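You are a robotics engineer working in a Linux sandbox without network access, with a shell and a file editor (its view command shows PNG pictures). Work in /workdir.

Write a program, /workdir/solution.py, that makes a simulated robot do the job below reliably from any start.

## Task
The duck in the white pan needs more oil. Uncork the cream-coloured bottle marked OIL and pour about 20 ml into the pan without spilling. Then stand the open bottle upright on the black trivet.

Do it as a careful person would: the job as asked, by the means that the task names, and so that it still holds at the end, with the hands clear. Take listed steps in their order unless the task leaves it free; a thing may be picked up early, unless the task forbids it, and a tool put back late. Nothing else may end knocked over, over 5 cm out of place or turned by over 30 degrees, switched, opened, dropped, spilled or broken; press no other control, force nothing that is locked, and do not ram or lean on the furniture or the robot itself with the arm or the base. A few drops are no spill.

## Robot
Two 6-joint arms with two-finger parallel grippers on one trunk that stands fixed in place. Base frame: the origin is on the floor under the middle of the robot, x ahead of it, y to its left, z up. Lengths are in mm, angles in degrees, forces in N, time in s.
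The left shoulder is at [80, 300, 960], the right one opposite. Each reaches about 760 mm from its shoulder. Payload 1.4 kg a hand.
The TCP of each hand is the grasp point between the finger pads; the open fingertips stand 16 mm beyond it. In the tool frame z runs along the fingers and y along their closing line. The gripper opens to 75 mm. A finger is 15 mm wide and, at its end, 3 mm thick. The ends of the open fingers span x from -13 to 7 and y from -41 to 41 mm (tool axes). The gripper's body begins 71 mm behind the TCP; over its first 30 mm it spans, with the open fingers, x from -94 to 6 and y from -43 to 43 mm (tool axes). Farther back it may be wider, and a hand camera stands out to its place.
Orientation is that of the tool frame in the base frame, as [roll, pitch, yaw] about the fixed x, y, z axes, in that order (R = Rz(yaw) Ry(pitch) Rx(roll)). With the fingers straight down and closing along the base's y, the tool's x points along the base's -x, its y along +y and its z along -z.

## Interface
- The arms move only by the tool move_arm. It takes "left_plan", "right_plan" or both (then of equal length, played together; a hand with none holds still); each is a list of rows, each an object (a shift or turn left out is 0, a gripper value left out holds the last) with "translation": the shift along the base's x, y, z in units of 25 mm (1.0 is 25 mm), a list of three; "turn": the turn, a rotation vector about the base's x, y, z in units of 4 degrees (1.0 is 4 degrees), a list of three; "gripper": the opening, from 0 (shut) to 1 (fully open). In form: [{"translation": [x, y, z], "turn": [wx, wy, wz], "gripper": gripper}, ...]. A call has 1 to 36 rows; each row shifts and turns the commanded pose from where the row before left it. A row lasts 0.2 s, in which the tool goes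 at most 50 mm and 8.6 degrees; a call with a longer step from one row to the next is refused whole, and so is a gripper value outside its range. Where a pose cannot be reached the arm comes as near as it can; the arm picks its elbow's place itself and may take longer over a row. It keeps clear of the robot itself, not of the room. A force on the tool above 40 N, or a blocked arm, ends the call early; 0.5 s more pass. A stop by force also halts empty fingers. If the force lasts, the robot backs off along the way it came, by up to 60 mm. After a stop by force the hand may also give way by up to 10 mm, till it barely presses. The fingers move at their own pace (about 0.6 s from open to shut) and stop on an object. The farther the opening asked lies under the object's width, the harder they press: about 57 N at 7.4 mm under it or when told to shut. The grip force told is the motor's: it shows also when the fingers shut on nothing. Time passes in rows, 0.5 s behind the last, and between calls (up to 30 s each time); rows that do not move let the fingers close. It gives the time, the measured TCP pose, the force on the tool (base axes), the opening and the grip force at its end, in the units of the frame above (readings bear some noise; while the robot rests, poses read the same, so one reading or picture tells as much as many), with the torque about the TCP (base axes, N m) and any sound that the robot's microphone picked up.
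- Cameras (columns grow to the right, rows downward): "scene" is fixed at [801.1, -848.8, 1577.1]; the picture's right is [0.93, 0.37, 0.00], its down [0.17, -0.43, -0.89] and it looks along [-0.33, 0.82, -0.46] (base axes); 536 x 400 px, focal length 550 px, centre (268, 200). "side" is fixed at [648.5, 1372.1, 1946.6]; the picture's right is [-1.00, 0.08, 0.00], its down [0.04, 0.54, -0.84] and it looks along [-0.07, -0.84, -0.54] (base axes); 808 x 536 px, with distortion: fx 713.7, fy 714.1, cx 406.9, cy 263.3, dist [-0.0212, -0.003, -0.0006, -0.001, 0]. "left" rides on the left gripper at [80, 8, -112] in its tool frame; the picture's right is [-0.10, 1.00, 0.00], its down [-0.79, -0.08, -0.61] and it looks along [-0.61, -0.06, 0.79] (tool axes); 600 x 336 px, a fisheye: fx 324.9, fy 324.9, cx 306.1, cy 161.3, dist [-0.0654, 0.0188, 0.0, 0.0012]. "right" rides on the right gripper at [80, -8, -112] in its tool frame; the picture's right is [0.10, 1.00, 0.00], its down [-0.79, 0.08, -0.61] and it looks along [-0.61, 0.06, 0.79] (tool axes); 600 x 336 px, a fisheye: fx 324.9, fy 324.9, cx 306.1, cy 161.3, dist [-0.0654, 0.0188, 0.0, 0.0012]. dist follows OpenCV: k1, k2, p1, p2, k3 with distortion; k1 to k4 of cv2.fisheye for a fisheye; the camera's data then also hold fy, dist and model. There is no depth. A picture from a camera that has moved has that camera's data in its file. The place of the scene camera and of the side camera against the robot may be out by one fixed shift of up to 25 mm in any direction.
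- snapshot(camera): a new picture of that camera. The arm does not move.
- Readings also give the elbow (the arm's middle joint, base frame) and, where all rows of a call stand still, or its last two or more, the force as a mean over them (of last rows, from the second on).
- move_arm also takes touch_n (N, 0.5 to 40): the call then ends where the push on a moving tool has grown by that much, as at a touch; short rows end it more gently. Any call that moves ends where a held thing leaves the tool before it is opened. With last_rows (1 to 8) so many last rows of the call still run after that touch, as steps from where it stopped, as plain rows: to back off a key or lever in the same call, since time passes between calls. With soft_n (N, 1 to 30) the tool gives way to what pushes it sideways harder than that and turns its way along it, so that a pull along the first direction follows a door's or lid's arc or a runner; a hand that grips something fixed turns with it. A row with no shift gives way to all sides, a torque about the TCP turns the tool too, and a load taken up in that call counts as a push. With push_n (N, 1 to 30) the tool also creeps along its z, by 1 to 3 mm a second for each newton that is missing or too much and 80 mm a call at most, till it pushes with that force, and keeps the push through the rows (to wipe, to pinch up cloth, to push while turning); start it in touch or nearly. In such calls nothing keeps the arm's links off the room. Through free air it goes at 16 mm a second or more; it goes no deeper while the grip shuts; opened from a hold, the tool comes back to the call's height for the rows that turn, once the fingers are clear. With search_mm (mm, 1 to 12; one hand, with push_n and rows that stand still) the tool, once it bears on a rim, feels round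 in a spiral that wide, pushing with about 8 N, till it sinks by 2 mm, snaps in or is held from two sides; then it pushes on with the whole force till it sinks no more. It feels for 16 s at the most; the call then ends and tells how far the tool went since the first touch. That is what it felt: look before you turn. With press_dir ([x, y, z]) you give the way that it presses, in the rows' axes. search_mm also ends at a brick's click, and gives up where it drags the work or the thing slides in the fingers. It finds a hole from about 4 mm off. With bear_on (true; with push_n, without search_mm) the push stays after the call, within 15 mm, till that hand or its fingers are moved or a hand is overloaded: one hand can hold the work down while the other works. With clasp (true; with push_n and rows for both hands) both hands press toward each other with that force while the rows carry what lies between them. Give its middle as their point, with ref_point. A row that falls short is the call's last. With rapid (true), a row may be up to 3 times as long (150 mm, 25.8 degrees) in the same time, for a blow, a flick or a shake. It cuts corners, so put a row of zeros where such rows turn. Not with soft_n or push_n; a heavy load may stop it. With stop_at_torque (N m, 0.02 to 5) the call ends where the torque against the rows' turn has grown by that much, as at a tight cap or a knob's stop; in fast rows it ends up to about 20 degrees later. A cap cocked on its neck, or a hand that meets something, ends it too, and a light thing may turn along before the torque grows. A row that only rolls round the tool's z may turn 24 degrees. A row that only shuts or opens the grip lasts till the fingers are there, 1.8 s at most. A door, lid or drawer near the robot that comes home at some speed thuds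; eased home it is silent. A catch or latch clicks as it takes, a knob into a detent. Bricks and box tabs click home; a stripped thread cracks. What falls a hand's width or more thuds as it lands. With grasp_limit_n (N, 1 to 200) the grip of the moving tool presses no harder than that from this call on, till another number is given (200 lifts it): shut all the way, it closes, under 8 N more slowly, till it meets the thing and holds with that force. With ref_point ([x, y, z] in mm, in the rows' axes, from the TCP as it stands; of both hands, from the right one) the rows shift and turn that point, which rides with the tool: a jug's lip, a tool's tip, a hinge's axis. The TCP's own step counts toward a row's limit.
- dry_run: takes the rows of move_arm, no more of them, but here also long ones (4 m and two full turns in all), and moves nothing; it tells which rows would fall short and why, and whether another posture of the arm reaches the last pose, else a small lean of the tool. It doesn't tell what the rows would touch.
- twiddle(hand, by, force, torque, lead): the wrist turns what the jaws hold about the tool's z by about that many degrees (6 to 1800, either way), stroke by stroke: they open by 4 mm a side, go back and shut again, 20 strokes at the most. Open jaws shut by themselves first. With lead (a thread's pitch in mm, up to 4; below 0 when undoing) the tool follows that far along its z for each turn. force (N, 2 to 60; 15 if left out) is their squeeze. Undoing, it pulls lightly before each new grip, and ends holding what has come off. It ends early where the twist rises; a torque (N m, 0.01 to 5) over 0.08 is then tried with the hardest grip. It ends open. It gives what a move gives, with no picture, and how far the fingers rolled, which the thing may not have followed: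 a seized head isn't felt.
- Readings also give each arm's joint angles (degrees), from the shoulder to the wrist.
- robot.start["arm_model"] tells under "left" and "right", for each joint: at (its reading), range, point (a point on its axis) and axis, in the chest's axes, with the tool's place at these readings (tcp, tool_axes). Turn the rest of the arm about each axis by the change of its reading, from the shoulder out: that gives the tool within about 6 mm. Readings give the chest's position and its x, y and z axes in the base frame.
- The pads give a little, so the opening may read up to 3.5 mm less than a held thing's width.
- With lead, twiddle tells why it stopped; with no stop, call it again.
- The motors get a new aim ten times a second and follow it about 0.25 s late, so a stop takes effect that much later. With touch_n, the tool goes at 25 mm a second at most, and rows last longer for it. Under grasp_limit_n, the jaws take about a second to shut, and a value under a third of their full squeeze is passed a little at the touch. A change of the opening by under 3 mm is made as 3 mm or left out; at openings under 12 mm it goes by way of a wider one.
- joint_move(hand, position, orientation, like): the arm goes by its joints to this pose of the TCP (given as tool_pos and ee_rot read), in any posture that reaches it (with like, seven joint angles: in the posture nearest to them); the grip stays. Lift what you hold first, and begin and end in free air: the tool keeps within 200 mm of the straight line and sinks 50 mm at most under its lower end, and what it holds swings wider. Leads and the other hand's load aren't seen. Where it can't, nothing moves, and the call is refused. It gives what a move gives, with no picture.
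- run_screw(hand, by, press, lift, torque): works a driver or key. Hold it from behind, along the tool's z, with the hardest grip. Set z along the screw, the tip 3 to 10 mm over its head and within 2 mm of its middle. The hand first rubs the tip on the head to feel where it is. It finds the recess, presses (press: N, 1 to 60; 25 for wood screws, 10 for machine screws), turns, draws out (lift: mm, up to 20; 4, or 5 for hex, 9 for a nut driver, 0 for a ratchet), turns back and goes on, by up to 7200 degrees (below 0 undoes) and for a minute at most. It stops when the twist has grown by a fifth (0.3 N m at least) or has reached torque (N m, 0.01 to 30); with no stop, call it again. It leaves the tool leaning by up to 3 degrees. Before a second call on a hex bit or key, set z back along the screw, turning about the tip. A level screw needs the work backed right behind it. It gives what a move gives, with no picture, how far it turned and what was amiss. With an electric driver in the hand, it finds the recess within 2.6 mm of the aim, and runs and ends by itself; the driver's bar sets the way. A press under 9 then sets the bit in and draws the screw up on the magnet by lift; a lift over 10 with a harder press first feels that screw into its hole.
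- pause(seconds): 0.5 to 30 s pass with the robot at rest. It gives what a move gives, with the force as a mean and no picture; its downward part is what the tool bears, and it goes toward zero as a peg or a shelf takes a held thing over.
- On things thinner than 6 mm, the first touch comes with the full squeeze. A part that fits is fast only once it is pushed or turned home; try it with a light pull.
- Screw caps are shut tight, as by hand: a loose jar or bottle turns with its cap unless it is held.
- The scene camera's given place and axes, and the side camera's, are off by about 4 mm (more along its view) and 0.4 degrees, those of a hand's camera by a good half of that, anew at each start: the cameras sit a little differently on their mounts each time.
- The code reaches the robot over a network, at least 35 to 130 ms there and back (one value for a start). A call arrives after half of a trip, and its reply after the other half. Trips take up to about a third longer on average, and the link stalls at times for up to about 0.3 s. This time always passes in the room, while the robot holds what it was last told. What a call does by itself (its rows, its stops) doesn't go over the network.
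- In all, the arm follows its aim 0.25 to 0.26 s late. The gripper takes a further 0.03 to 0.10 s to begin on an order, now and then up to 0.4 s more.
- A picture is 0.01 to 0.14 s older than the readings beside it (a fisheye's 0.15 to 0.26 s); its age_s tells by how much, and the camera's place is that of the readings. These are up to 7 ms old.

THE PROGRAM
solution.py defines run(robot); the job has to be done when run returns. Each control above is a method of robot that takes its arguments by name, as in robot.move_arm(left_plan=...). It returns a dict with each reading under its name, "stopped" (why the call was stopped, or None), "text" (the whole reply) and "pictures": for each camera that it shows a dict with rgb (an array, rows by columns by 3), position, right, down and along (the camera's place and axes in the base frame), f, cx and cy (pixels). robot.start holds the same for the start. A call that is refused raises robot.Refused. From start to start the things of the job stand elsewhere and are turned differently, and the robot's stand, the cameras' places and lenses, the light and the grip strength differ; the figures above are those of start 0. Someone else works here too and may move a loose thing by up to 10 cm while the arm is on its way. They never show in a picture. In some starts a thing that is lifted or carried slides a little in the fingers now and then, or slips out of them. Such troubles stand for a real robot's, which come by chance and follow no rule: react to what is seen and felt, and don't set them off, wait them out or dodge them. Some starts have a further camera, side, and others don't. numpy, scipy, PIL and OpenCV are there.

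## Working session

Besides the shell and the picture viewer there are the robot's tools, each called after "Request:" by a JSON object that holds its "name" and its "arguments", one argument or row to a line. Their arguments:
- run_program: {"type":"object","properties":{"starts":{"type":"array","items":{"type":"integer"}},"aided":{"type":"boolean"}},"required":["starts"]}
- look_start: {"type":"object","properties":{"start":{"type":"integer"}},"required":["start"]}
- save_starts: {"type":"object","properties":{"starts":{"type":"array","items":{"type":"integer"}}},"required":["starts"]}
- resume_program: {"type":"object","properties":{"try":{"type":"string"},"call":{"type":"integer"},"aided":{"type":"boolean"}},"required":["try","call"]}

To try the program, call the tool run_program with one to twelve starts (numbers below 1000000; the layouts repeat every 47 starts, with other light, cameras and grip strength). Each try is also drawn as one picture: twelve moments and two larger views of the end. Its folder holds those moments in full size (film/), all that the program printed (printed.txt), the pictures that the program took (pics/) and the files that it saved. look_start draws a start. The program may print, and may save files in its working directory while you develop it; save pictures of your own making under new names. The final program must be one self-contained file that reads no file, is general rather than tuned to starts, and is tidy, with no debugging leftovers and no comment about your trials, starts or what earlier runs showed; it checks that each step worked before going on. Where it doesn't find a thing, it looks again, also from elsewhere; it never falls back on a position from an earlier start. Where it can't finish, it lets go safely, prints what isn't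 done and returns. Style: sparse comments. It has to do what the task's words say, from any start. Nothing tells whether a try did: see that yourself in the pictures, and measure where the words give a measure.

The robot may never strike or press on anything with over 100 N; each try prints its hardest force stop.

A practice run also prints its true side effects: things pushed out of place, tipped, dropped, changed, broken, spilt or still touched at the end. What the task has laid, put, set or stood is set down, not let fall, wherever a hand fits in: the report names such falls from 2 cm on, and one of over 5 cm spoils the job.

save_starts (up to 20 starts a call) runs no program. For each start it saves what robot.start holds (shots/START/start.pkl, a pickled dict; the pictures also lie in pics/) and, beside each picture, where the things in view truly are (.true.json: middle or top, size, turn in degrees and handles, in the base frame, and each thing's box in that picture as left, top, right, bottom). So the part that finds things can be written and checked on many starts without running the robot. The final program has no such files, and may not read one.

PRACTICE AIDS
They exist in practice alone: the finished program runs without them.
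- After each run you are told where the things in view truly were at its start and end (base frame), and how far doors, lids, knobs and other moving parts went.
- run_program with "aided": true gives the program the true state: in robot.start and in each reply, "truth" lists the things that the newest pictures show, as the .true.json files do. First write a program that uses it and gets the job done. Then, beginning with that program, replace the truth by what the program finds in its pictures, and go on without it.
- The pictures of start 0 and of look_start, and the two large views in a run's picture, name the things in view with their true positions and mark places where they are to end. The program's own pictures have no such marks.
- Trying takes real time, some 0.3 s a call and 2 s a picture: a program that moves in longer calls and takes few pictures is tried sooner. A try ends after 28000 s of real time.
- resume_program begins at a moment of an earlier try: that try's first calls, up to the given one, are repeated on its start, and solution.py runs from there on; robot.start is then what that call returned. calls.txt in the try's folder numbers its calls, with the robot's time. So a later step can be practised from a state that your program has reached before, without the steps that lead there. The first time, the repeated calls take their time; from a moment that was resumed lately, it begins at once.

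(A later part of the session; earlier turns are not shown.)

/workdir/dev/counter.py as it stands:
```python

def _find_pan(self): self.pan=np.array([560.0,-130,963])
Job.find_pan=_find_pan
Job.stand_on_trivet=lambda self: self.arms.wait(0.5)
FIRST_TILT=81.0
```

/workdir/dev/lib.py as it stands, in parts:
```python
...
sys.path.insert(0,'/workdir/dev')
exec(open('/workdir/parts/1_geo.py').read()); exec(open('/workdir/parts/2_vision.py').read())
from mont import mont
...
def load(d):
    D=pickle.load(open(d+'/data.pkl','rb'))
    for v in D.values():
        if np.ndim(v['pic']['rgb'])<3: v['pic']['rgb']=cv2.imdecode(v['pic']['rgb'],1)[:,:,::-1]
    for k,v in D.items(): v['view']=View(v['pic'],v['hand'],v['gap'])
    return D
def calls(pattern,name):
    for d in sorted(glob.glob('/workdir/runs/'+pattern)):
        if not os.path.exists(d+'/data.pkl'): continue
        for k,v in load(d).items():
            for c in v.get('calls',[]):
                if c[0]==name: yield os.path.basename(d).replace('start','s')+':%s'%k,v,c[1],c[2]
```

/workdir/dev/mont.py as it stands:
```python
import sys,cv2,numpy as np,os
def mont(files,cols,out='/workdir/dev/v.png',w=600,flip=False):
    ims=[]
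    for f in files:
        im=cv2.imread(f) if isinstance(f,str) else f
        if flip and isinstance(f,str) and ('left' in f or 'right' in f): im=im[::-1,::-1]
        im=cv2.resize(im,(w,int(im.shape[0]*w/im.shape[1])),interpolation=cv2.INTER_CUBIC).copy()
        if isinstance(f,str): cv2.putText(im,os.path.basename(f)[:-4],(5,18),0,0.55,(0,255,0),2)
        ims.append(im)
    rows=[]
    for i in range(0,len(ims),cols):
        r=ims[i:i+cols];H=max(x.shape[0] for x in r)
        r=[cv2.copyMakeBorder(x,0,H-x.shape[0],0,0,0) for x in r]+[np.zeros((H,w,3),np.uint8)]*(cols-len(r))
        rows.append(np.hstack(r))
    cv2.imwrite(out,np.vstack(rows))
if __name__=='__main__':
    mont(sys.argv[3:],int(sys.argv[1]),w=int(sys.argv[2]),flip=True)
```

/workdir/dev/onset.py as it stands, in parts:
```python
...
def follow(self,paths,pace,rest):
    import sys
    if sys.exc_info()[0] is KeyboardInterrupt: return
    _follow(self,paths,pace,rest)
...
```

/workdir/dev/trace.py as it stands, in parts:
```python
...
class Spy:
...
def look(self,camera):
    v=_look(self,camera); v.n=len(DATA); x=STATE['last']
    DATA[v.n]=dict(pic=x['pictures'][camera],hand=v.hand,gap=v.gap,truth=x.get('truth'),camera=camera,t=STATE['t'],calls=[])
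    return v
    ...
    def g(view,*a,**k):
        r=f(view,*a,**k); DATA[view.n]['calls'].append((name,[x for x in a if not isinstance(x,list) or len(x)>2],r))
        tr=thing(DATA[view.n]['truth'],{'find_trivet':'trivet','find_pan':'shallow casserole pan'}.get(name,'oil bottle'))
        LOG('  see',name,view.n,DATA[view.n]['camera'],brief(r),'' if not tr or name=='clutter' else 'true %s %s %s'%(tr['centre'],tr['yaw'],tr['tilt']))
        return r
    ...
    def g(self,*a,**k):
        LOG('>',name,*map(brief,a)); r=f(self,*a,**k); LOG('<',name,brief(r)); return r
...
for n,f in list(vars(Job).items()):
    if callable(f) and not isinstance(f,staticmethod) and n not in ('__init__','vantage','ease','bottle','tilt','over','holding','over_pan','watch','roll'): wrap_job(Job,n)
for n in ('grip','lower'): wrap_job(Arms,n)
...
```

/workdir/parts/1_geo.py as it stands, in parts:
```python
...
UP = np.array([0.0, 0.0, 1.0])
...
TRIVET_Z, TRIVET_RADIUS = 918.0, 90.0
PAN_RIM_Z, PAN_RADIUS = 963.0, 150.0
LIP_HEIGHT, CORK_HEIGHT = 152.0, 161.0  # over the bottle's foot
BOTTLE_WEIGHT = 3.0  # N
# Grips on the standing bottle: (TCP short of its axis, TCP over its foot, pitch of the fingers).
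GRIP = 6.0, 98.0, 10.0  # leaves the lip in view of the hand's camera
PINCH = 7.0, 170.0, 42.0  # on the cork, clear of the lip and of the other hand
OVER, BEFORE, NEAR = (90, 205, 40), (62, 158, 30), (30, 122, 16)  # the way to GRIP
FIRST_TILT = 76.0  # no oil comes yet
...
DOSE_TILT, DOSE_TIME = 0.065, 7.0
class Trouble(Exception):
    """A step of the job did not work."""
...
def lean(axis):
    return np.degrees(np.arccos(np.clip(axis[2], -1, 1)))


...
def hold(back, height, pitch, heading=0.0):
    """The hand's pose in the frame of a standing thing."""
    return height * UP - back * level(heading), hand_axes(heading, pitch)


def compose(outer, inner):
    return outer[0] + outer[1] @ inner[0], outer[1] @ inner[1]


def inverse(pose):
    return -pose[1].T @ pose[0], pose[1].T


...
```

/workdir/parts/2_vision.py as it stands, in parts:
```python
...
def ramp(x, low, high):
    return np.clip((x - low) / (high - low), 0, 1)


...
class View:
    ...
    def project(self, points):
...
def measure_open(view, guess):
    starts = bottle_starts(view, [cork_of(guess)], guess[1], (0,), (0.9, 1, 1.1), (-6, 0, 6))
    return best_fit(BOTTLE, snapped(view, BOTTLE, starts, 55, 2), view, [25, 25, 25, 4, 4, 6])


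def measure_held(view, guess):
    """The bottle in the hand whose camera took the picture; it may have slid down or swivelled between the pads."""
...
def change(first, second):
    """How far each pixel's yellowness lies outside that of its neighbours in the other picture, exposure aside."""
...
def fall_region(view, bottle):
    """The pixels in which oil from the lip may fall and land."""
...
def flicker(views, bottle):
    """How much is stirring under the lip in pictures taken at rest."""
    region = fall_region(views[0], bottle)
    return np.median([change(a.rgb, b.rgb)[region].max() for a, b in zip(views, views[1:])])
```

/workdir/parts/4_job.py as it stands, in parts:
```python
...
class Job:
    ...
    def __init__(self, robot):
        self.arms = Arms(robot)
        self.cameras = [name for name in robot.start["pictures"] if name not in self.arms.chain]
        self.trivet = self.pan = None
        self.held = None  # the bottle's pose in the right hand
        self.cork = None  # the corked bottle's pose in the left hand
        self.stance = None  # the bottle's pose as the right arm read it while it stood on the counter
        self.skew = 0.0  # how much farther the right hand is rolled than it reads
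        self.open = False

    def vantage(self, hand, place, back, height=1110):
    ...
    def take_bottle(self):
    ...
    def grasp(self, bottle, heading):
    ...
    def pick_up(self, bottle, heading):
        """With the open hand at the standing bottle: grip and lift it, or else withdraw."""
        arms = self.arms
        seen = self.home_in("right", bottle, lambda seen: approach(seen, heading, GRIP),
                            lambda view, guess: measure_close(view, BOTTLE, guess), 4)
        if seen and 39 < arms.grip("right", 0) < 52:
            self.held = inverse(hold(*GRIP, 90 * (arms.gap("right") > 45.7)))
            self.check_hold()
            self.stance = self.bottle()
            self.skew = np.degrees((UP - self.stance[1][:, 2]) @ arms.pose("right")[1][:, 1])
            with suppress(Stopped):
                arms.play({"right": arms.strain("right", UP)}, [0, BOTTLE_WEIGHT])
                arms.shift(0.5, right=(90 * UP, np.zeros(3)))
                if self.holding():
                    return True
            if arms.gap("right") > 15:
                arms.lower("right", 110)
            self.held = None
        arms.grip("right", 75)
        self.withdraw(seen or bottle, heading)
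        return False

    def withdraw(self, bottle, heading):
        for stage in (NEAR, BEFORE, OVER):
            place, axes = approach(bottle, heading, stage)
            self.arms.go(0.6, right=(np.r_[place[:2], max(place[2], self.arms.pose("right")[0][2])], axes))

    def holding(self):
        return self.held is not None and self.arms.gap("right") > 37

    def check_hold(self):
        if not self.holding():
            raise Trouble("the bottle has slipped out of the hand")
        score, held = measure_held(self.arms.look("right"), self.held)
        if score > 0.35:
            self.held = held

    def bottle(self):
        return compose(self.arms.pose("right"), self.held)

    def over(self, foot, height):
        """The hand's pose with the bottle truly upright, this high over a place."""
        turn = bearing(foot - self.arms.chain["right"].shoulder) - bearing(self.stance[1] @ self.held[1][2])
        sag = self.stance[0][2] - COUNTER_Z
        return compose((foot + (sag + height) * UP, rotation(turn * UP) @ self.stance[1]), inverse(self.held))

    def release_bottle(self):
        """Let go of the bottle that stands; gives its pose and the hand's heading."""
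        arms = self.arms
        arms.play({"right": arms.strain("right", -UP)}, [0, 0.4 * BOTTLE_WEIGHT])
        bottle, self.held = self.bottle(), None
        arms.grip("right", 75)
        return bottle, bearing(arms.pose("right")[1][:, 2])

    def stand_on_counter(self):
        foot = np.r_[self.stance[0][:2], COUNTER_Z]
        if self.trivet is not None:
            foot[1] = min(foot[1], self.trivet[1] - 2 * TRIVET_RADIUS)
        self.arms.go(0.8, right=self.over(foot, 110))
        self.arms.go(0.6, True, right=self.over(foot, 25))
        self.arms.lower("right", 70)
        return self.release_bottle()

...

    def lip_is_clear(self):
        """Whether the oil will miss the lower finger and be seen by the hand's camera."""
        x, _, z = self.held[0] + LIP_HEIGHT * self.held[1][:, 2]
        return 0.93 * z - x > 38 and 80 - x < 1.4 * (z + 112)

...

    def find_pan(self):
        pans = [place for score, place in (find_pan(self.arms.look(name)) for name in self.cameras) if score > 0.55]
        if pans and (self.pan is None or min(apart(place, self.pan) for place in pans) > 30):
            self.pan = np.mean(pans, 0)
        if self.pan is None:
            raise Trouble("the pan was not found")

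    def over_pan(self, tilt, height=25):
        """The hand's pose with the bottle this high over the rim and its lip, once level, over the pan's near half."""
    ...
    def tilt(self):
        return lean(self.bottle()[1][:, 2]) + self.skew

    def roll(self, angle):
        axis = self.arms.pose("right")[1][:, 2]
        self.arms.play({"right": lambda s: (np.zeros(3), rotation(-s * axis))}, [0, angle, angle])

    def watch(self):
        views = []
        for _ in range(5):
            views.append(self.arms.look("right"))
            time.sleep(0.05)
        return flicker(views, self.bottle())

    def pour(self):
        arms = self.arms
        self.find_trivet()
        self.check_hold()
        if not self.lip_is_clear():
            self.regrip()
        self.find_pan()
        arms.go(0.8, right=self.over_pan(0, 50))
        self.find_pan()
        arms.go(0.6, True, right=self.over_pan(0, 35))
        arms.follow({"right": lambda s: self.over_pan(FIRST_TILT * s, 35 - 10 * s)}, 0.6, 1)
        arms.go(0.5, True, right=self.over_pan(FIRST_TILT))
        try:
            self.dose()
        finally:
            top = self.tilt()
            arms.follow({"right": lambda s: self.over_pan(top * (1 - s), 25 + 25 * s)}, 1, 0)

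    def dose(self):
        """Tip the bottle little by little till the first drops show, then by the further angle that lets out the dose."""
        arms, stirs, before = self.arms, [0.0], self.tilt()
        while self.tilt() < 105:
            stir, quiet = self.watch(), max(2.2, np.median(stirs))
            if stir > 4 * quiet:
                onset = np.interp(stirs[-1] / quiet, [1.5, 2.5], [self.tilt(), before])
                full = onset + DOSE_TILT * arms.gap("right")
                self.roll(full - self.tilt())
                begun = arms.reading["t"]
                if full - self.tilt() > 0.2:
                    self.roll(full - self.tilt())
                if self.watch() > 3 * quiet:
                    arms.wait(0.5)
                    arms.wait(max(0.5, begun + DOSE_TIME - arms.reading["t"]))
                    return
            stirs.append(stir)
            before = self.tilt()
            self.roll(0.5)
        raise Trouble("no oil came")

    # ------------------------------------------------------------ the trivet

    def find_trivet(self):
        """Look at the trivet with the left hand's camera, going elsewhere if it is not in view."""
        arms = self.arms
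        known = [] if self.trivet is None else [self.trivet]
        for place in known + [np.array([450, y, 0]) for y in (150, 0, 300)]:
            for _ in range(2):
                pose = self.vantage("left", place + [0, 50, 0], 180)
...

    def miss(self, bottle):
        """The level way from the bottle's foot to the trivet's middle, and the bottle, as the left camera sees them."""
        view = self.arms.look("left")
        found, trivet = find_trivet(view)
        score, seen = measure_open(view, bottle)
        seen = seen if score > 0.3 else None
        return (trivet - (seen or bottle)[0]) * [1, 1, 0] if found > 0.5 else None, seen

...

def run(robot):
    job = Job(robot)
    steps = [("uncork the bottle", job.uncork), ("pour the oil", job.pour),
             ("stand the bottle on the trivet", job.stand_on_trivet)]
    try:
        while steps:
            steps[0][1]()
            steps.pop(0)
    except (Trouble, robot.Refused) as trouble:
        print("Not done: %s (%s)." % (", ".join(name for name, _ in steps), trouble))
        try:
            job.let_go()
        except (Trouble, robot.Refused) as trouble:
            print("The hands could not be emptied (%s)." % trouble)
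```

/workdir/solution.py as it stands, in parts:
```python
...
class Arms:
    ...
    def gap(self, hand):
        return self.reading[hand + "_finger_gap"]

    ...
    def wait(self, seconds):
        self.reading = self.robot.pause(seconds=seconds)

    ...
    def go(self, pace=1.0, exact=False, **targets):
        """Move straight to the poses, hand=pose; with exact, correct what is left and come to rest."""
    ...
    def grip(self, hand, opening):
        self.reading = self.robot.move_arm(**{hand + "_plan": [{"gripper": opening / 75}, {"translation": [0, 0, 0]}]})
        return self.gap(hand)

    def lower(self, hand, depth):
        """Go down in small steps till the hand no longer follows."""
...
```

View /workdir/dev/v.png

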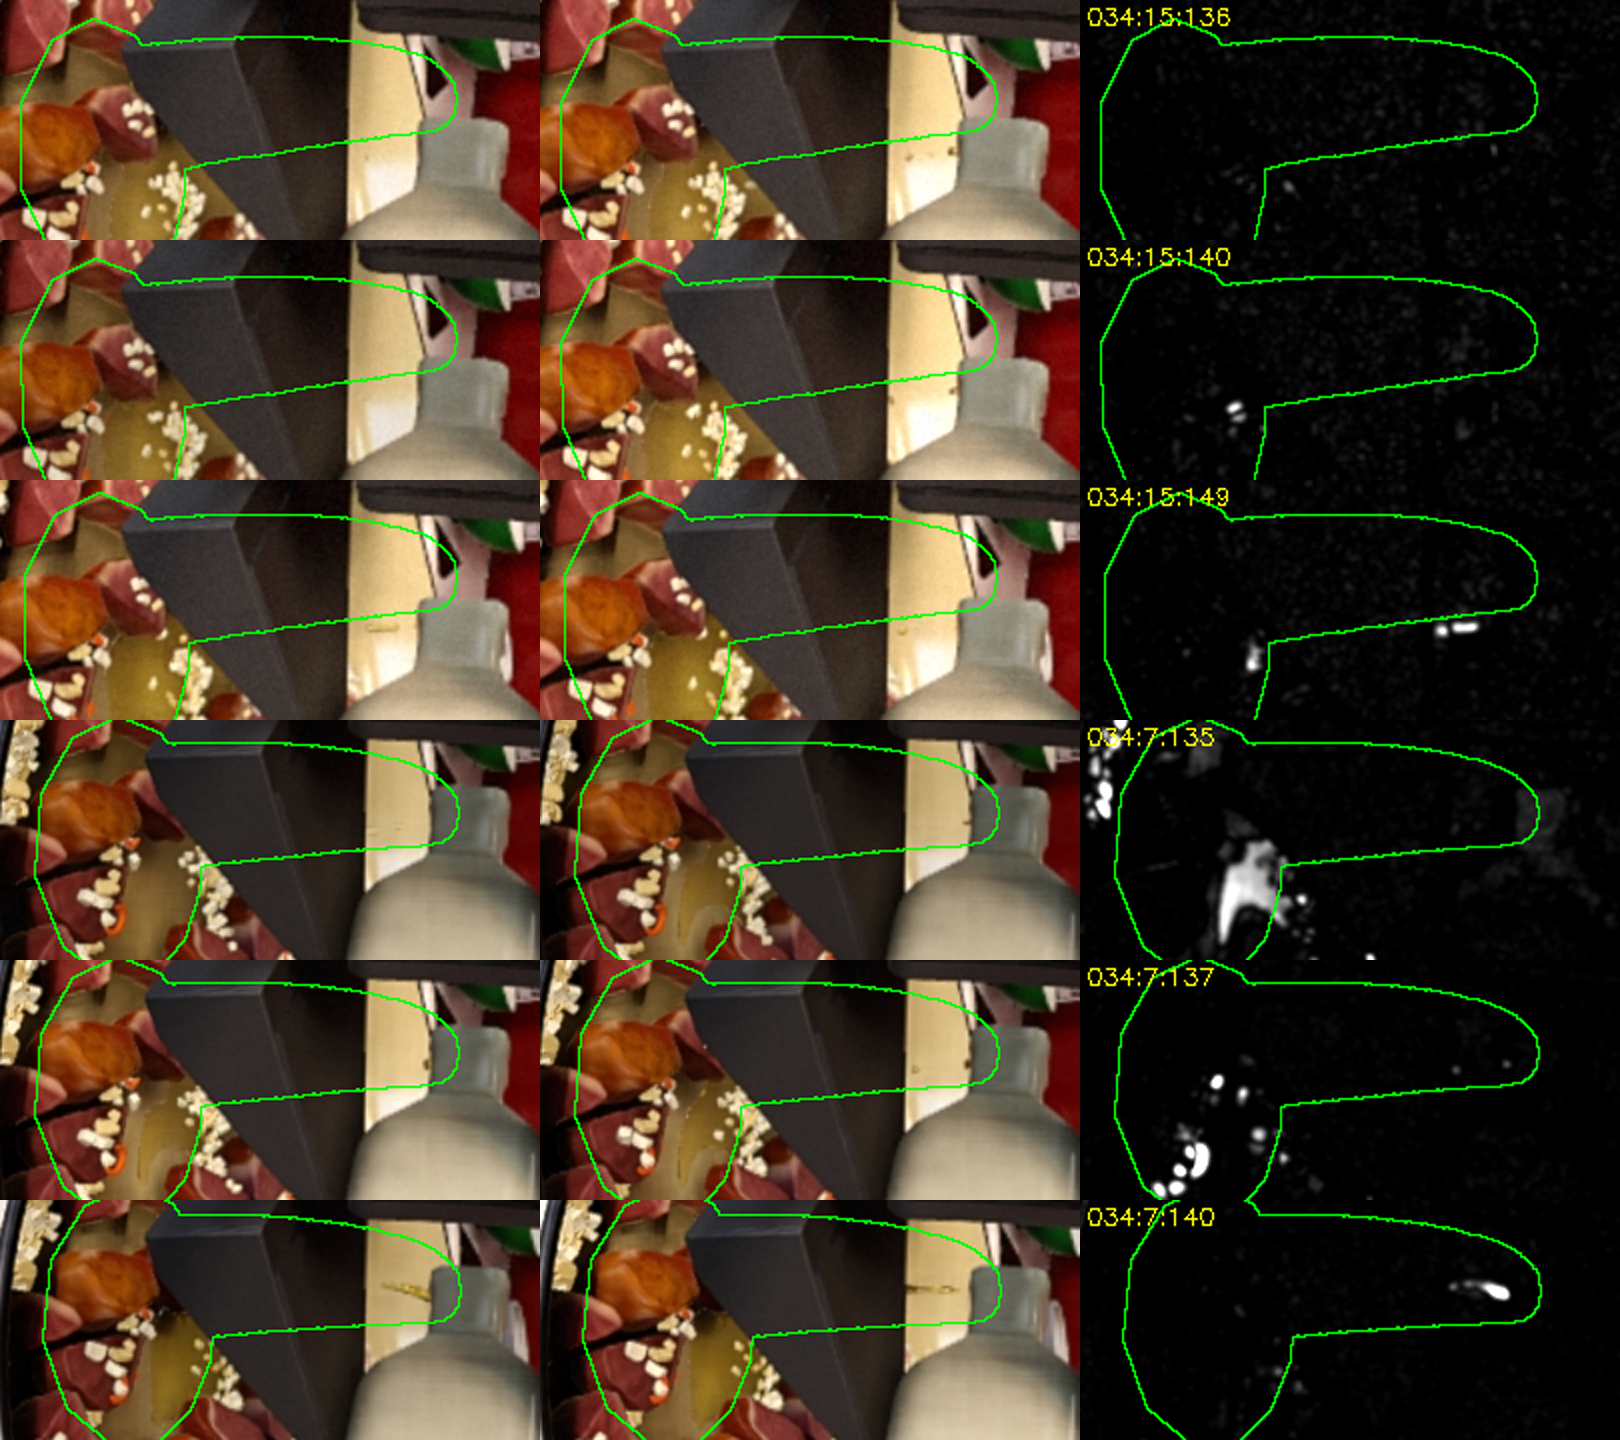

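```bash
cd /workdir/dev; cat > t15.py <<'E'
from lib import *
def change2(first,second):
    dark, bright = sorted((cv2.GaussianBlur(rgb, (0, 0), 0.7) for rgb in (first, second)), key=np.mean)
    levels = [np.percentile(rgb[::3, ::3], np.linspace(0, 100, 41), axis=(0, 1)) for rgb in (dark, bright)]
    dark = np.dstack([np.interp(dark[..., c], levels[0][:, c], levels[1][:, c]) for c in range(3)])
    out=[]
    for w in ([0.5,0.5,-1],[0,0,1],[.33,.33,.33]):
        pair, kernel = [rgb @ w for rgb in (dark, bright)], np.ones((3, 3), np.uint8)
        outside = [np.maximum(a - cv2.dilate(b, kernel), cv2.erode(b, kernel) - a) for a, b in (pair, pair[::-1])]
        out.append(cv2.blur(np.maximum(np.maximum(*outside), 0), (3, 3)))
    return out
def regions(view,bottle):
    axis, times = bottle[1][:, 2], np.linspace(0.01, 0.08, 20)[:, None]
    lip = bottle[0] + LIP_HEIGHT * axis - 9 * UP
    falls = np.array([lip + speed * times * axis - 4905 * times ** 2 * UP for speed in (0, 80, 160)])
    mask = np.zeros(view.rgb.shape[:2], np.uint8)
    cv2.polylines(mask, list(np.round(view.project(falls)).astype(np.int32)), False, 1, 17)
    return mask>0
for d in sorted(sum((glob.glob('/workdir/runs/'+p) for p in sys.argv[1:]),[])):
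    D=load(d); firsts=sorted({v['first'] for v in D.values() if 'first' in v})
    if not firsts: continue
    v=D[firsts[0]]; g=compose(inverse(v['hand']),v['bottle']); sc,h=measure_held(v['view'],g)
    print(os.path.basename(d),'held',g[0],'->',h[0],round(sc,2),'steps',len(firsts))
    rows=[]
    for f in firsts:
        V=[v['view'] for v in D.values() if v.get('first')==f]; b=compose(V[0].hand,h)
        W,R=regions(V[0],b),fall_region(V[0],b); C=[change2(a.rgb,c.rgb) for a,c in zip(V,V[1:])]
        rows.append([[c[0][R].max() for c in C]]+[[c[i][W].max() for c in C] for i in range(3)]+[[lean(D[f]['bottle'][1][:,2])]*len(C)])
    rows=np.array(rows); q=np.median(rows[:-3].mean(-1),0)
    print('   quiet',q[:4],'worst quiet mean',rows[:-5].mean(-1).max(0)[:4] if len(rows)>5 else '')
    for r in rows[-6:]: print('   %.1f'%r[4,0],*[str(x.round().astype(int)) for x in r[:4]])
E
python t15.py '030*' '031*' '032*' '034*'
```

```text
030_start10 held [94.7  0.3 32.2] -> [95.  -0.7 36.9] 0.63 steps 15
   quiet [2.3 1.8 3.3 3. ] worst quiet mean [3.1 3.1 6.9 6.6]
   71.5 [5 2 2] [5 2 2] [13  4  3] [13  4  3]
   71.5 [3 2 6] [2 2 6] [3 3 3] [3 3 3]
   71.5 [2 2 3] [2 2 2] [4 4 4] [3 4 3]
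   71.5 [2 2 3] [1 2 2] [3 5 3] [3 4 2]
   71.5 [3 2 2] [3 2 2] [3 3 3] [3 3 3]
   71.5 [2 2 2] [2 2 2] [2 3 2] [2 3 3]
030_start4 held [95.9 -0.1 28.1] -> [95.4 -0.6 28.8] 0.73 steps 7
   quiet [2.5 2.1 3.  3. ] worst quiet mean [2.4 2.2 3.8 3.5]
   67.0 [3 2 2] [2 2 2] [4 4 4] [4 3 4]
   67.0 [3 2 2] [2 2 2] [2 3 4] [3 3 4]
   67.0 [3 2 2] [3 2 2] [3 3 2] [3 3 3]
   67.0 [2 2 2] [2 1 2] [4 3 3] [3 4 2]
   67.0 [2 2 3] [2 1 2] [3 3 4] [3 3 3]
   67.0 [3 3 2] [2 2 2] [3 4 4] [3 3 4]
031_start1 held [94.9 -1.4 24.1] -> [94.5 -1.9 26.3] 0.66 steps 11
   quiet [1.6 0.7 1.  0.7] worst quiet mean [2.3 0.9 5.  4.6]
   69.1 [1 1 1] [1 1 1] [13  1  1] [13  0  1]
   69.1 [ 1  7 12] [1 1 1] [1 1 4] [1 1 4]
   69.1 [1 1 1] [1 0 1] [1 1 1] [1 1 0]
   69.1 [1 1 1] [0 1 1] [1 1 1] [1 1 1]
   69.1 [1 1 1] [1 1 1] [1 2 1] [1 1 2]
   69.1 [2 2 1] [0 2 1] [1 5 1] [1 3 1]
031_start2 held [96.7 -0.3 28.2] -> [97.4 -1.1 29.2] 0.68 steps 60
   quiet [2.6 2.  3.6 3.3] worst quiet mean [43.4 43.4 74.6 59.1]
   91.8 [39 44 47] [39 44 47] [ 56  61 106] [46 55 76]
   91.8 [39 11 33] [39  9 33] [54 11 71] [42 14 53]
   91.8 [35 30 40] [35 30 40] [68 77 75] [44 58 47]
   91.8 [24 25 35] [24 25 35] [ 77  89 105] [64 78 80]
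   91.8 [26 29 31] [26 29 31] [86 82 90] [70 70 79]
   91.8 [21 14 19] [12 14 19] [49 58 55] [41 49 46]
031_start3 held [93.8 -1.6 22.9] -> [93.8 -1.4 23.5] 0.78 steps 8
   quiet [2.1 1.9 5.5 8.4] worst quiet mean [ 2.4  2.2 16.  13.7]
   67.8 [2 2 2] [1 1 1] [31  2  6] [28  2  6]
   67.8 [2 2 2] [1 1 2] [3 2 2] [2 2 2]
   67.8 [ 2  2 14] [ 1  1 13] [2 2 3] [3 2 7]
   67.8 [2 2 4] [1 2 4] [14  2 22] [14  2 17]
   67.8 [2 2 2] [2 1 2] [15  6  3] [17  6  5]
   67.8 [2 2 2] [1 2 1] [ 2 11  3] [ 2 11  3]
031_start5 held [98.6 -0.3 21.1] -> [97.7 -1.1 22.2] 0.7 steps 39
   quiet [1.6 0.8 1.  0.9] worst quiet mean [ 60.6  59.9 115.9  92.1]
   82.3 [59 66 57] [59 66 55] [109 114 125] [ 68  99 109]
   82.3 [66 62 40] [66 62 40] [148 119  94] [112  82  77]
   82.3 [60 36 32] [60 17 23] [119  33  56] [86 30 43]
   82.3 [40 48 45] [38 48 45] [ 76 117 112] [56 92 88]
   82.3 [18 33 20] [18 33 20] [26 46 45] [17 33 31]
   82.3 [31 16 23] [16 16 23] [42 37 81] [31 26 64]
032_start0 held [91.2 -2.9 31. ] -> [88.6 -4.2 31.5] 0.69 steps 37
   quiet [2.4 1.9 2.7 2.4] worst quiet mean [5.  4.7 6.9 6.2]
   87.3 [2 2 2] [1 2 2] [3 2 3] [3 2 2]
   87.6 [2 2 2] [1 1 1] [3 3 3] [3 2 2]
   88.1 [9 6 3] [9 6 2] [33 17  2] [38 15  2]
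   88.3 [54 19 11] [ 3 19  3] [14  9 12] [11 17  9]
   88.3 [17  8 14] [ 9  8 14] [ 5  6 45] [ 7  8 51]
   89.1 [16 14  8] [6 6 6] [24  7  7] [24 10 10]
032_start11 held [92.   3.9 31.3] -> [94.1  2.  34. ] 0.69 steps 34
   quiet [2.3 1.9 3.2 2.9] worst quiet mean [4.  3.7 4.  3.9]
   86.9 [3 3 3] [3 3 3] [3 3 3] [3 3 3]
   87.5 [2 2 3] [2 2 3] [3 4 3] [3 3 3]
   87.9 [ 3  9 10] [ 2  9 10] [3 6 7] [3 9 8]
   88.5 [38 21 50] [ 3 10  6] [ 7 17 17] [ 3 14 12]
   88.5 [ 9 19 16] [ 9 11  5] [23 26  5] [16 26 10]
   88.7 [11 22 19] [11 11  5] [13 13  6] [12 12 11]
032_start6 held [95.8 -0.5 31.9] -> [96.2 -0.7 32.8] 0.62 steps 30
   quiet [2.7 2.3 3.9 3.7] worst quiet mean [10.4  7.3 25.6 27. ]
   85.6 [3 3 3] [2 3 2] [6 6 4] [5 4 3]
   85.8 [3 3 2] [2 2 2] [4 4 4] [4 4 4]
   86.4 [7 5 6] [7 3 2] [11 17 14] [12 18 15]
   86.9 [13 30  5] [13 15  5] [34 36 34] [28 29 32]
   86.9 [13 11 15] [4 4 2] [33 36 27] [30 34 24]
   87.4 [14 14 14] [ 6 10  6] [34 35 35] [31 28 38]
034_start15 held [96.5  0.3 24.4] -> [106.1  -0.5  27.1] 0.62 steps 24
   quiet [3.  2.2 3.4 3.2] worst quiet mean [6.  2.8 6.6 5.9]
   84.5 [3 2 5 2] [2 2 2 2] [4 3 2 4] [3 2 2 4]
   85.0 [ 5  2 10  9] [4 2 4 4] [ 6 11 76  9] [ 5  8 75 12]
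   85.0 [ 4 17  5 16] [ 2  3  3 16] [ 7 52 27 47] [ 6 52 24 36]
   85.9 [23 16 19 17] [23  5 19 17] [48 15 32  3] [37 18 26  4]
   86.4 [20 16 25 27] [20 16 25 27] [41 31 54 55] [29 23 42 41]
   88.8 [29 50 32 28] [23 50 27 28] [33 79 78 60] [23 50 74 53]
034_start7 held [94.  -0.1 23.6] -> [93.9 -0.9 25.4] 0.62 steps 25
   quiet [1.3 0.9 1.7 1.6] worst quiet mean [9.7 3.4 8.1 8.6]
   88.4 [1 1 2 1] [1 1 1 1] [2 1 1 2] [1 1 1 2]
   89.0 [1 1 1 1] [1 1 1 1] [1 1 1 1] [1 1 1 1]
   89.5 [1 1 1 1] [1 1 1 1] [2 1 1 1] [2 1 1 1]
   90.1 [1 1 1 1] [1 1 1 1] [2 2 1 2] [1 1 1 1]
   90.6 [ 4 18 11 60] [4 3 2 5] [ 8 26 31 27] [ 5 24 28 24]
   93.4 [13 38 39 23] [13 38 39 23] [63 74 70 35] [59 77 73 27]
```

```bash
cd /workdir; cp -r parts dev/parts_v2; python - <<'E'
p='parts/4_job.py'; s=open(p).read()
def rep(a,b):
    global s
    assert s.count(a)==1,a
    s=s.replace(a,b)
def between(a,b,new):
    global s
    i=s.index(a); j=s.index(b,i); s=s[:i]+new+s[j:]
rep("        self.open = False\n","        self.open = self.poured = False\n")
rep('''            if arms.gap("right") > 15:
                arms.lower("right", 110)
            self.held = None
''','''            self.lower_bottle()
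            self.held = None
''')
between('    def holding(self):','    def bottle(self):','''    def holding(self, width=37):
        """Whether the right hand has the bottle by its body, or by any part over the given width."""
        return self.held is not None and self.arms.gap("right") > width

    def check_hold(self):
        """See how the bottle sits in the hand."""
        if not self.holding(15):
            raise Trouble("the bottle has slipped out of the hand")
        if not self.holding():
            self.held = compose(self.held, ((inverse(self.held)[0][2] - NECK_HEIGHT) * UP, np.eye(3)))
        score, held = measure_held(self.arms.look("right"), self.held)
        if score > 0.35:
            self.held = held

    def held_well(self, slide):
        """Whether it has slid no more than this, and the oil will miss the lower finger and be seen."""
        self.check_hold()
        x, _, z = self.held[0] + LIP_HEIGHT * self.held[1][:, 2]
        return inverse(self.held)[0][2] < GRIP[1] + slide and 0.93 * z - x > 40 and 80 - x < 1.6 * (z + 112)

    def secure(self, slide=11):
        """Take the bottle, or grip it anew if it sits badly."""
        if not self.holding(15):
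            self.arms.grip("right", 75)
            self.take_bottle()
        elif not self.held_well(slide):
            bottle, heading = self.stand_on_counter()
            if not self.pick_up(bottle, heading):
                self.take_again(bottle, heading)

    def take_again(self, bottle, heading):
        if not any(self.grasp(bottle, heading) for _ in range(4)):
            raise Trouble("the bottle could not be gripped anew")

''')
rep('''    def release_bottle(self):
''','''    def lower_bottle(self):
        if self.holding(15):
            with suppress(Stopped):
                self.arms.lower("right", 130)

    def release_bottle(self):
''')
rep('''        self.arms.go(0.6, True, right=self.over(foot, 25))
        self.arms.lower("right", 70)
''','''        with suppress(Stopped):
            self.arms.go(0.6, True, right=self.over(foot, 25))
        self.lower_bottle()
''')
rep('''            if not self.holding():
                self.take_bottle()
            with suppress(Stopped):
''','''            self.secure()
            with suppress(Stopped):
''')
rep('''                arms.grip("right", 75)
                continue
''','''                continue
''')
between('    def lip_is_clear(self):','    def find_pan(self):','')
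between('    def pour(self):','    # ------------------------------------------------------------ the trivet','''    def pour(self):
        self.find_trivet()
        for slide in (11, 11, 19, 19):
            with suppress(Stopped):
                self.secure(slide)
                self.tip_over_pan(slide)
            if self.poured:
                return
        raise Trouble("the bottle could not be held steady over the pan")

    def tip_over_pan(self, slide):
        arms = self.arms
        self.find_pan()
        arms.go(0.8, right=self.over_pan(0, 50))
        if not self.held_well(slide):
            return
        self.find_pan()
        arms.go(0.6, True, right=self.over_pan(0, 35))
        try:
            arms.follow({"right": lambda s: self.over_pan(FIRST_TILT * s, 35 - 10 * s)}, 0.6, 1)
            arms.go(0.5, True, right=self.over_pan(FIRST_TILT))
            if self.held_well(slide):
                self.dose()
        finally:
            top = self.tilt()
            arms.follow({"right": lambda s: self.over_pan(top * (1 - s), 25 + 25 * s)}, 1, 0)

    def dose(self):
        """Tip the bottle little by little till oil shows, then to the angle beyond the first drops that lets out the dose."""
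        arms, tilts, stirs = self.arms, [self.tilt()], [0.0]
        while self.tilt() < 105:
            stir, quiet = self.watch(), max(2.2, np.median(stirs))
            tilts.append(self.tilt())
            if np.median(stir) > 4 * quiet:
                dripping = np.cumprod(ramp(np.array(stirs[:-4:-1]) / quiet, 1.5, 2.2))
                full = tilts[-1] - dripping @ np.diff(tilts)[:-4:-1] + DOSE_TILT * arms.gap("right")
                self.roll(full - self.tilt())
                begun = arms.reading["t"]
                if full - self.tilt() > 0.2:
                    self.roll(full - self.tilt())
                if np.median(self.watch()) > 3 * quiet:
                    self.poured = True
                    arms.wait(0.5)
                    arms.wait(max(0.5, begun + DOSE_TIME - arms.reading["t"]))
                    return
            stirs.append(np.mean(stir))
            self.roll(0.5)
        raise Trouble("no oil came")

''')
between('    def miss(self, bottle):','def run(robot):','''    def miss(self, bottle, camera="left"):
        """The level way from the bottle's foot to the trivet's middle, and the bottle, each if the camera sees it."""
        view = self.arms.look(camera)
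        found, trivet = find_trivet(view)
        score, seen = measure_open(view, bottle)
        seen = seen if score > 0.3 else None
        return (trivet - (seen or bottle)[0]) * [1, 1, 0] if found > 0.5 else None, seen

    def land(self):
        """Bring the bottle down on the trivet; gives whether it may be let go."""
        arms = self.arms
        foot = np.r_[self.trivet[:2], TRIVET_Z]
        arms.go(right=self.over(foot, 100))
        self.check_hold()
        for _ in range(3):
            with suppress(Stopped):
                arms.go(0.6, True, right=self.over(foot, 25))
            if not self.holding():
                self.lower_bottle()
                return True
            miss, _ = self.miss(self.bottle())
            if miss is None or np.linalg.norm(miss) > 80:
                break
            if np.linalg.norm(miss) < 30:
                self.lower_bottle()
                miss, _ = self.miss(self.bottle())
                if miss is None or np.linalg.norm(miss) < 50 or not self.holding():
                    return True
                break
            foot = foot + miss
        arms.go(0.6, right=self.over(foot, 100))
        arms.go(right=self.over(foot - [0, 220, 0], 100))
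        return False

    def stand_on_trivet(self):
        for _ in range(4):
            self.check_hold()
            self.find_trivet()
            try:
                if not self.land():
                    continue
            except Stopped:
                continue
            bottle, heading = self.release_bottle()
            self.withdraw(bottle, heading)
            sights = [self.miss(bottle, camera) for camera in self.arms.chain]
            misses = [np.linalg.norm(miss) for miss, seen in sights if miss is not None and seen]
            if not misses:
                raise Trouble("the bottle is not seen standing on the trivet")
            if min(misses) < TRIVET_RADIUS - 30:
                return
            self.take_again(bottle, heading)
        raise Trouble("the bottle could not be brought onto the trivet")

    def let_go(self):
        """Set down whatever the hands still hold."""
        if self.cork is not None:
            (self.put_cork_down if self.open else self.release_cork)()
        if self.holding(15):
            self.check_hold()
            self.withdraw(*self.stand_on_counter())


''')
open(p,'w').write(s)
p='parts/1_geo.py'; s=open(p).read()
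rep("LIP_HEIGHT, CORK_HEIGHT = 152.0, 161.0","NECK_HEIGHT, LIP_HEIGHT, CORK_HEIGHT = 136.0, 152.0, 161.0")
rep("GRIP = 6.0, 98.0, 10.0  # leaves the lip in view of the hand's camera","GRIP = 6.0, 86.0, 14.0  # as low as leaves the lip in view of the hand's camera")
rep("(62, 158, 30), (30, 122, 16)","(62, 155, 31), (30, 114, 20)")
open(p,'w').write(s)
p='parts/2_vision.py'; s=open(p).read()
rep('''    """How much is stirring under the lip in pictures taken at rest."""''','''    """How much stirs under the lip from each picture, taken at rest, to the next."""''')
rep("    return np.median([change(a.rgb, b.rgb)[region].max() for a, b in zip(views, views[1:])])","    return [change(a.rgb, b.rgb)[region].max() for a, b in zip(views, views[1:])]")
open(p,'w').write(s)
E
sed -i "s/'over','holding',/'over','holding',/" dev/trace.py; ./build.sh dev/trace.py dev/counter.py; grep -n "^def _find_pan" solution.py; cat dev/onset.py; sed -n '/> stand_on_trivet/,$p' runs/034_start7/log.txt | cut -c1-200
```

```text
1112:def _find_pan(self): self.pan=np.array([560.0,-130,963])

def _dose(self):
    n=0
    while self.tilt()<93 and n<2:
        n+=self.oil_runs()
        if n==1: self.oil_runs()
        if n<2: self.roll(0.5)
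    raise KeyboardInterrupt
Job.dose=_dose
_follow=Arms.follow
def follow(self,paths,pace,rest):
    import sys
    if sys.exc_info()[0] is KeyboardInterrupt: return
    _follow(self,paths,pace,rest)
Arms.follow=follow
_run2=_run
def _run(robot):
    try: _run2(robot)
    except KeyboardInterrupt: pass
 164.7 > stand_on_trivet
 164.7 > check_hold
 164.7   see measure_held 144 right (0.628 <[95.5 -0.9 25. ] z[-56.2  -0.2] h-179>) true [752.0, -288.0, 1086.0] -2.0 11
 164.7 < check_hold None
 164.7 > find_trivet
 164.7   see find_trivet 145 left (0.993 [479.4  28.6 899.5]) 
 164.7 < find_trivet None
 164.7 > land
 168.2      right 12/1 [ 467.4   28.5 1130.9] head 37 pitch 9.1 gap 42.8 F [2.0, 0.5, -1.2] q [ 40.   5. 102.  -7.  93.  -4.]
 170.2      right 7/1 [ 463.    26.2 1058.7] head 38 pitch 8.4 gap 42.8 F [-0.4, 0.7, 0.6] q [ 40.   6. 117. -25.  92.  -4.]
 171.5      right 4/1 [ 466.2   29.5 1044.6] head 38 pitch 9.5 gap 42.8 F [-0.6, -1.3, -0.9] q [ 40.   9. 117. -26.  92.  -5.]
 171.5 > miss <[479.4  27.2 946.8] z[-4.4  3. ] h39>
 171.5   see find_trivet 146 left (0.857 [478.9  28.3 900.1]) true [482.0, 28.0, 909.0] -110.0 0
 171.5   see measure_open 146 left (0.411 <[470.8  29.2 928. ] z[-0.6  3.7] h41>) true [480.0, 27.0, 1012.0] 38.0 3
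 171.5 < miss ([ 8.1 -0.8 -0. ] <[470.8  29.2 928. ] z[-0.6  3.7] h41>)
 171.5 > lower right 70
 172.9      right 1/1 [ 466.4   29.9 1042.8] head 38 pitch 8.9 gap 42.8 F [0.3, 0.1, 0.1] q [ 40.   9. 118. -28.  92.  -5.]
 173.7      right 1/1 [ 466.1   29.8 1036.4] head 38 pitch 9.4 gap 42.8 F [0.4, -0.4, 0.7] q [ 40.   9. 118. -28.  92.  -5.]
 174.4      right 1/1 [ 465.7   29.3 1030.1] head 38 pitch 9.5 gap 42.8 F [-0.5, 0.1, 1.1] q [ 40.  10. 119. -29.  92.  -5.]
 175.2      right 1/1 [ 466.9   29.1 1027.7] head 38 pitch 8.9 gap 42.8 F [0.3, 1.2, 1.4] q [ 40.  10. 120. -31.  92.  -5.]
 175.9      right 1/1 [ 466.2   29.9 1027.3] head 38 pitch 8.4 gap 42.8 F [0.0, 0.4, 0.9] q [ 40.  10. 120. -32.  92.  -5.]
 176.7      right 1/1 [ 466.9   31.  1026.8] head 38 pitch 8.0 gap 42.8 F [0.8, -0.3, 2.7] q [ 40.  11. 120. -33.  92.  -5.]
 176.7 < lower None
 176.7 > miss <[482.   30.4 929.3] z[-5.5  2. ] h39>
 176.7   see find_trivet 147 left (0.878 [477.5  28.8 900.7]) true [482.0, 28.0, 909.0] -110.0 0
 176.7   see measure_open 147 left (0.491 <[481.1  25.9 903.2] z[-1.1  3.8] h39>) true [481.0, 30.0, 995.0] 38.0 2
 176.7 < miss ([-3.6  2.9 -0. ] <[481.1  25.9 903.2] z[-1.1  3.8] h39>)
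 176.7 < land True
 176.7 > release_bottle
 178.1      right 1/1 [ 466.8   30.9 1026.1] head 38 pitch 7.9 gap 42.8 F [-1.8, -2.9, 2.5] q [ 40.  11. 121. -33.  92.  -5.]
 178.1 > grip right 75
 179.4 < grip 74.800
 179.4 < release_bottle (<[482.   30.5 928.6] z[-5.6  1.9] h39> 38.134)
 179.4 > withdraw <[482.   30.5 928.6] z[-5.6  1.9] h39> 38.134
 180.6      right 3/1 [ 447.7   14.9 1033.3] head 37 pitch 14.5 gap 74.8 F [0.0, -0.9, -3.9] q [ 40.   5. 119. -20.  93.  -5.]
 182.1      right 5/1 [ 419.2   -2.6 1081.5] head 36 pitch 26.8 gap 74.8 F [0.1, -0.3, -2.8] q [ 42.   0. 103.  14.  94.  -3.]
 183.5      right 4/1 [ 390.   -20.6 1135.9] head 35 pitch 35.5 gap 74.8 F [-5.3, -5.4, -6.9] q [43.  2. 82. 42. 96. -2.]
 183.5 < withdraw None
 183.5 > miss <[482.   30.5 928.6] z[-5.6  1.9] h39>
 183.5   see find_trivet 148 left (0.875 [478.1  28.6 900.3]) true [482.0, 28.0, 909.0] -110.0 0
 183.5   see measure_open 148 left (0.513 <[478.1  29.3 906.8] z[-2.   2.5] h40>) true [484.0, 27.0, 994.0] 38.0 0
 183.5 < miss ([ 0.  -0.7 -0. ] <[478.1  29.3 906.8] z[-2.   2.5] h40>)
 183.5 < stand_on_trivet None
```

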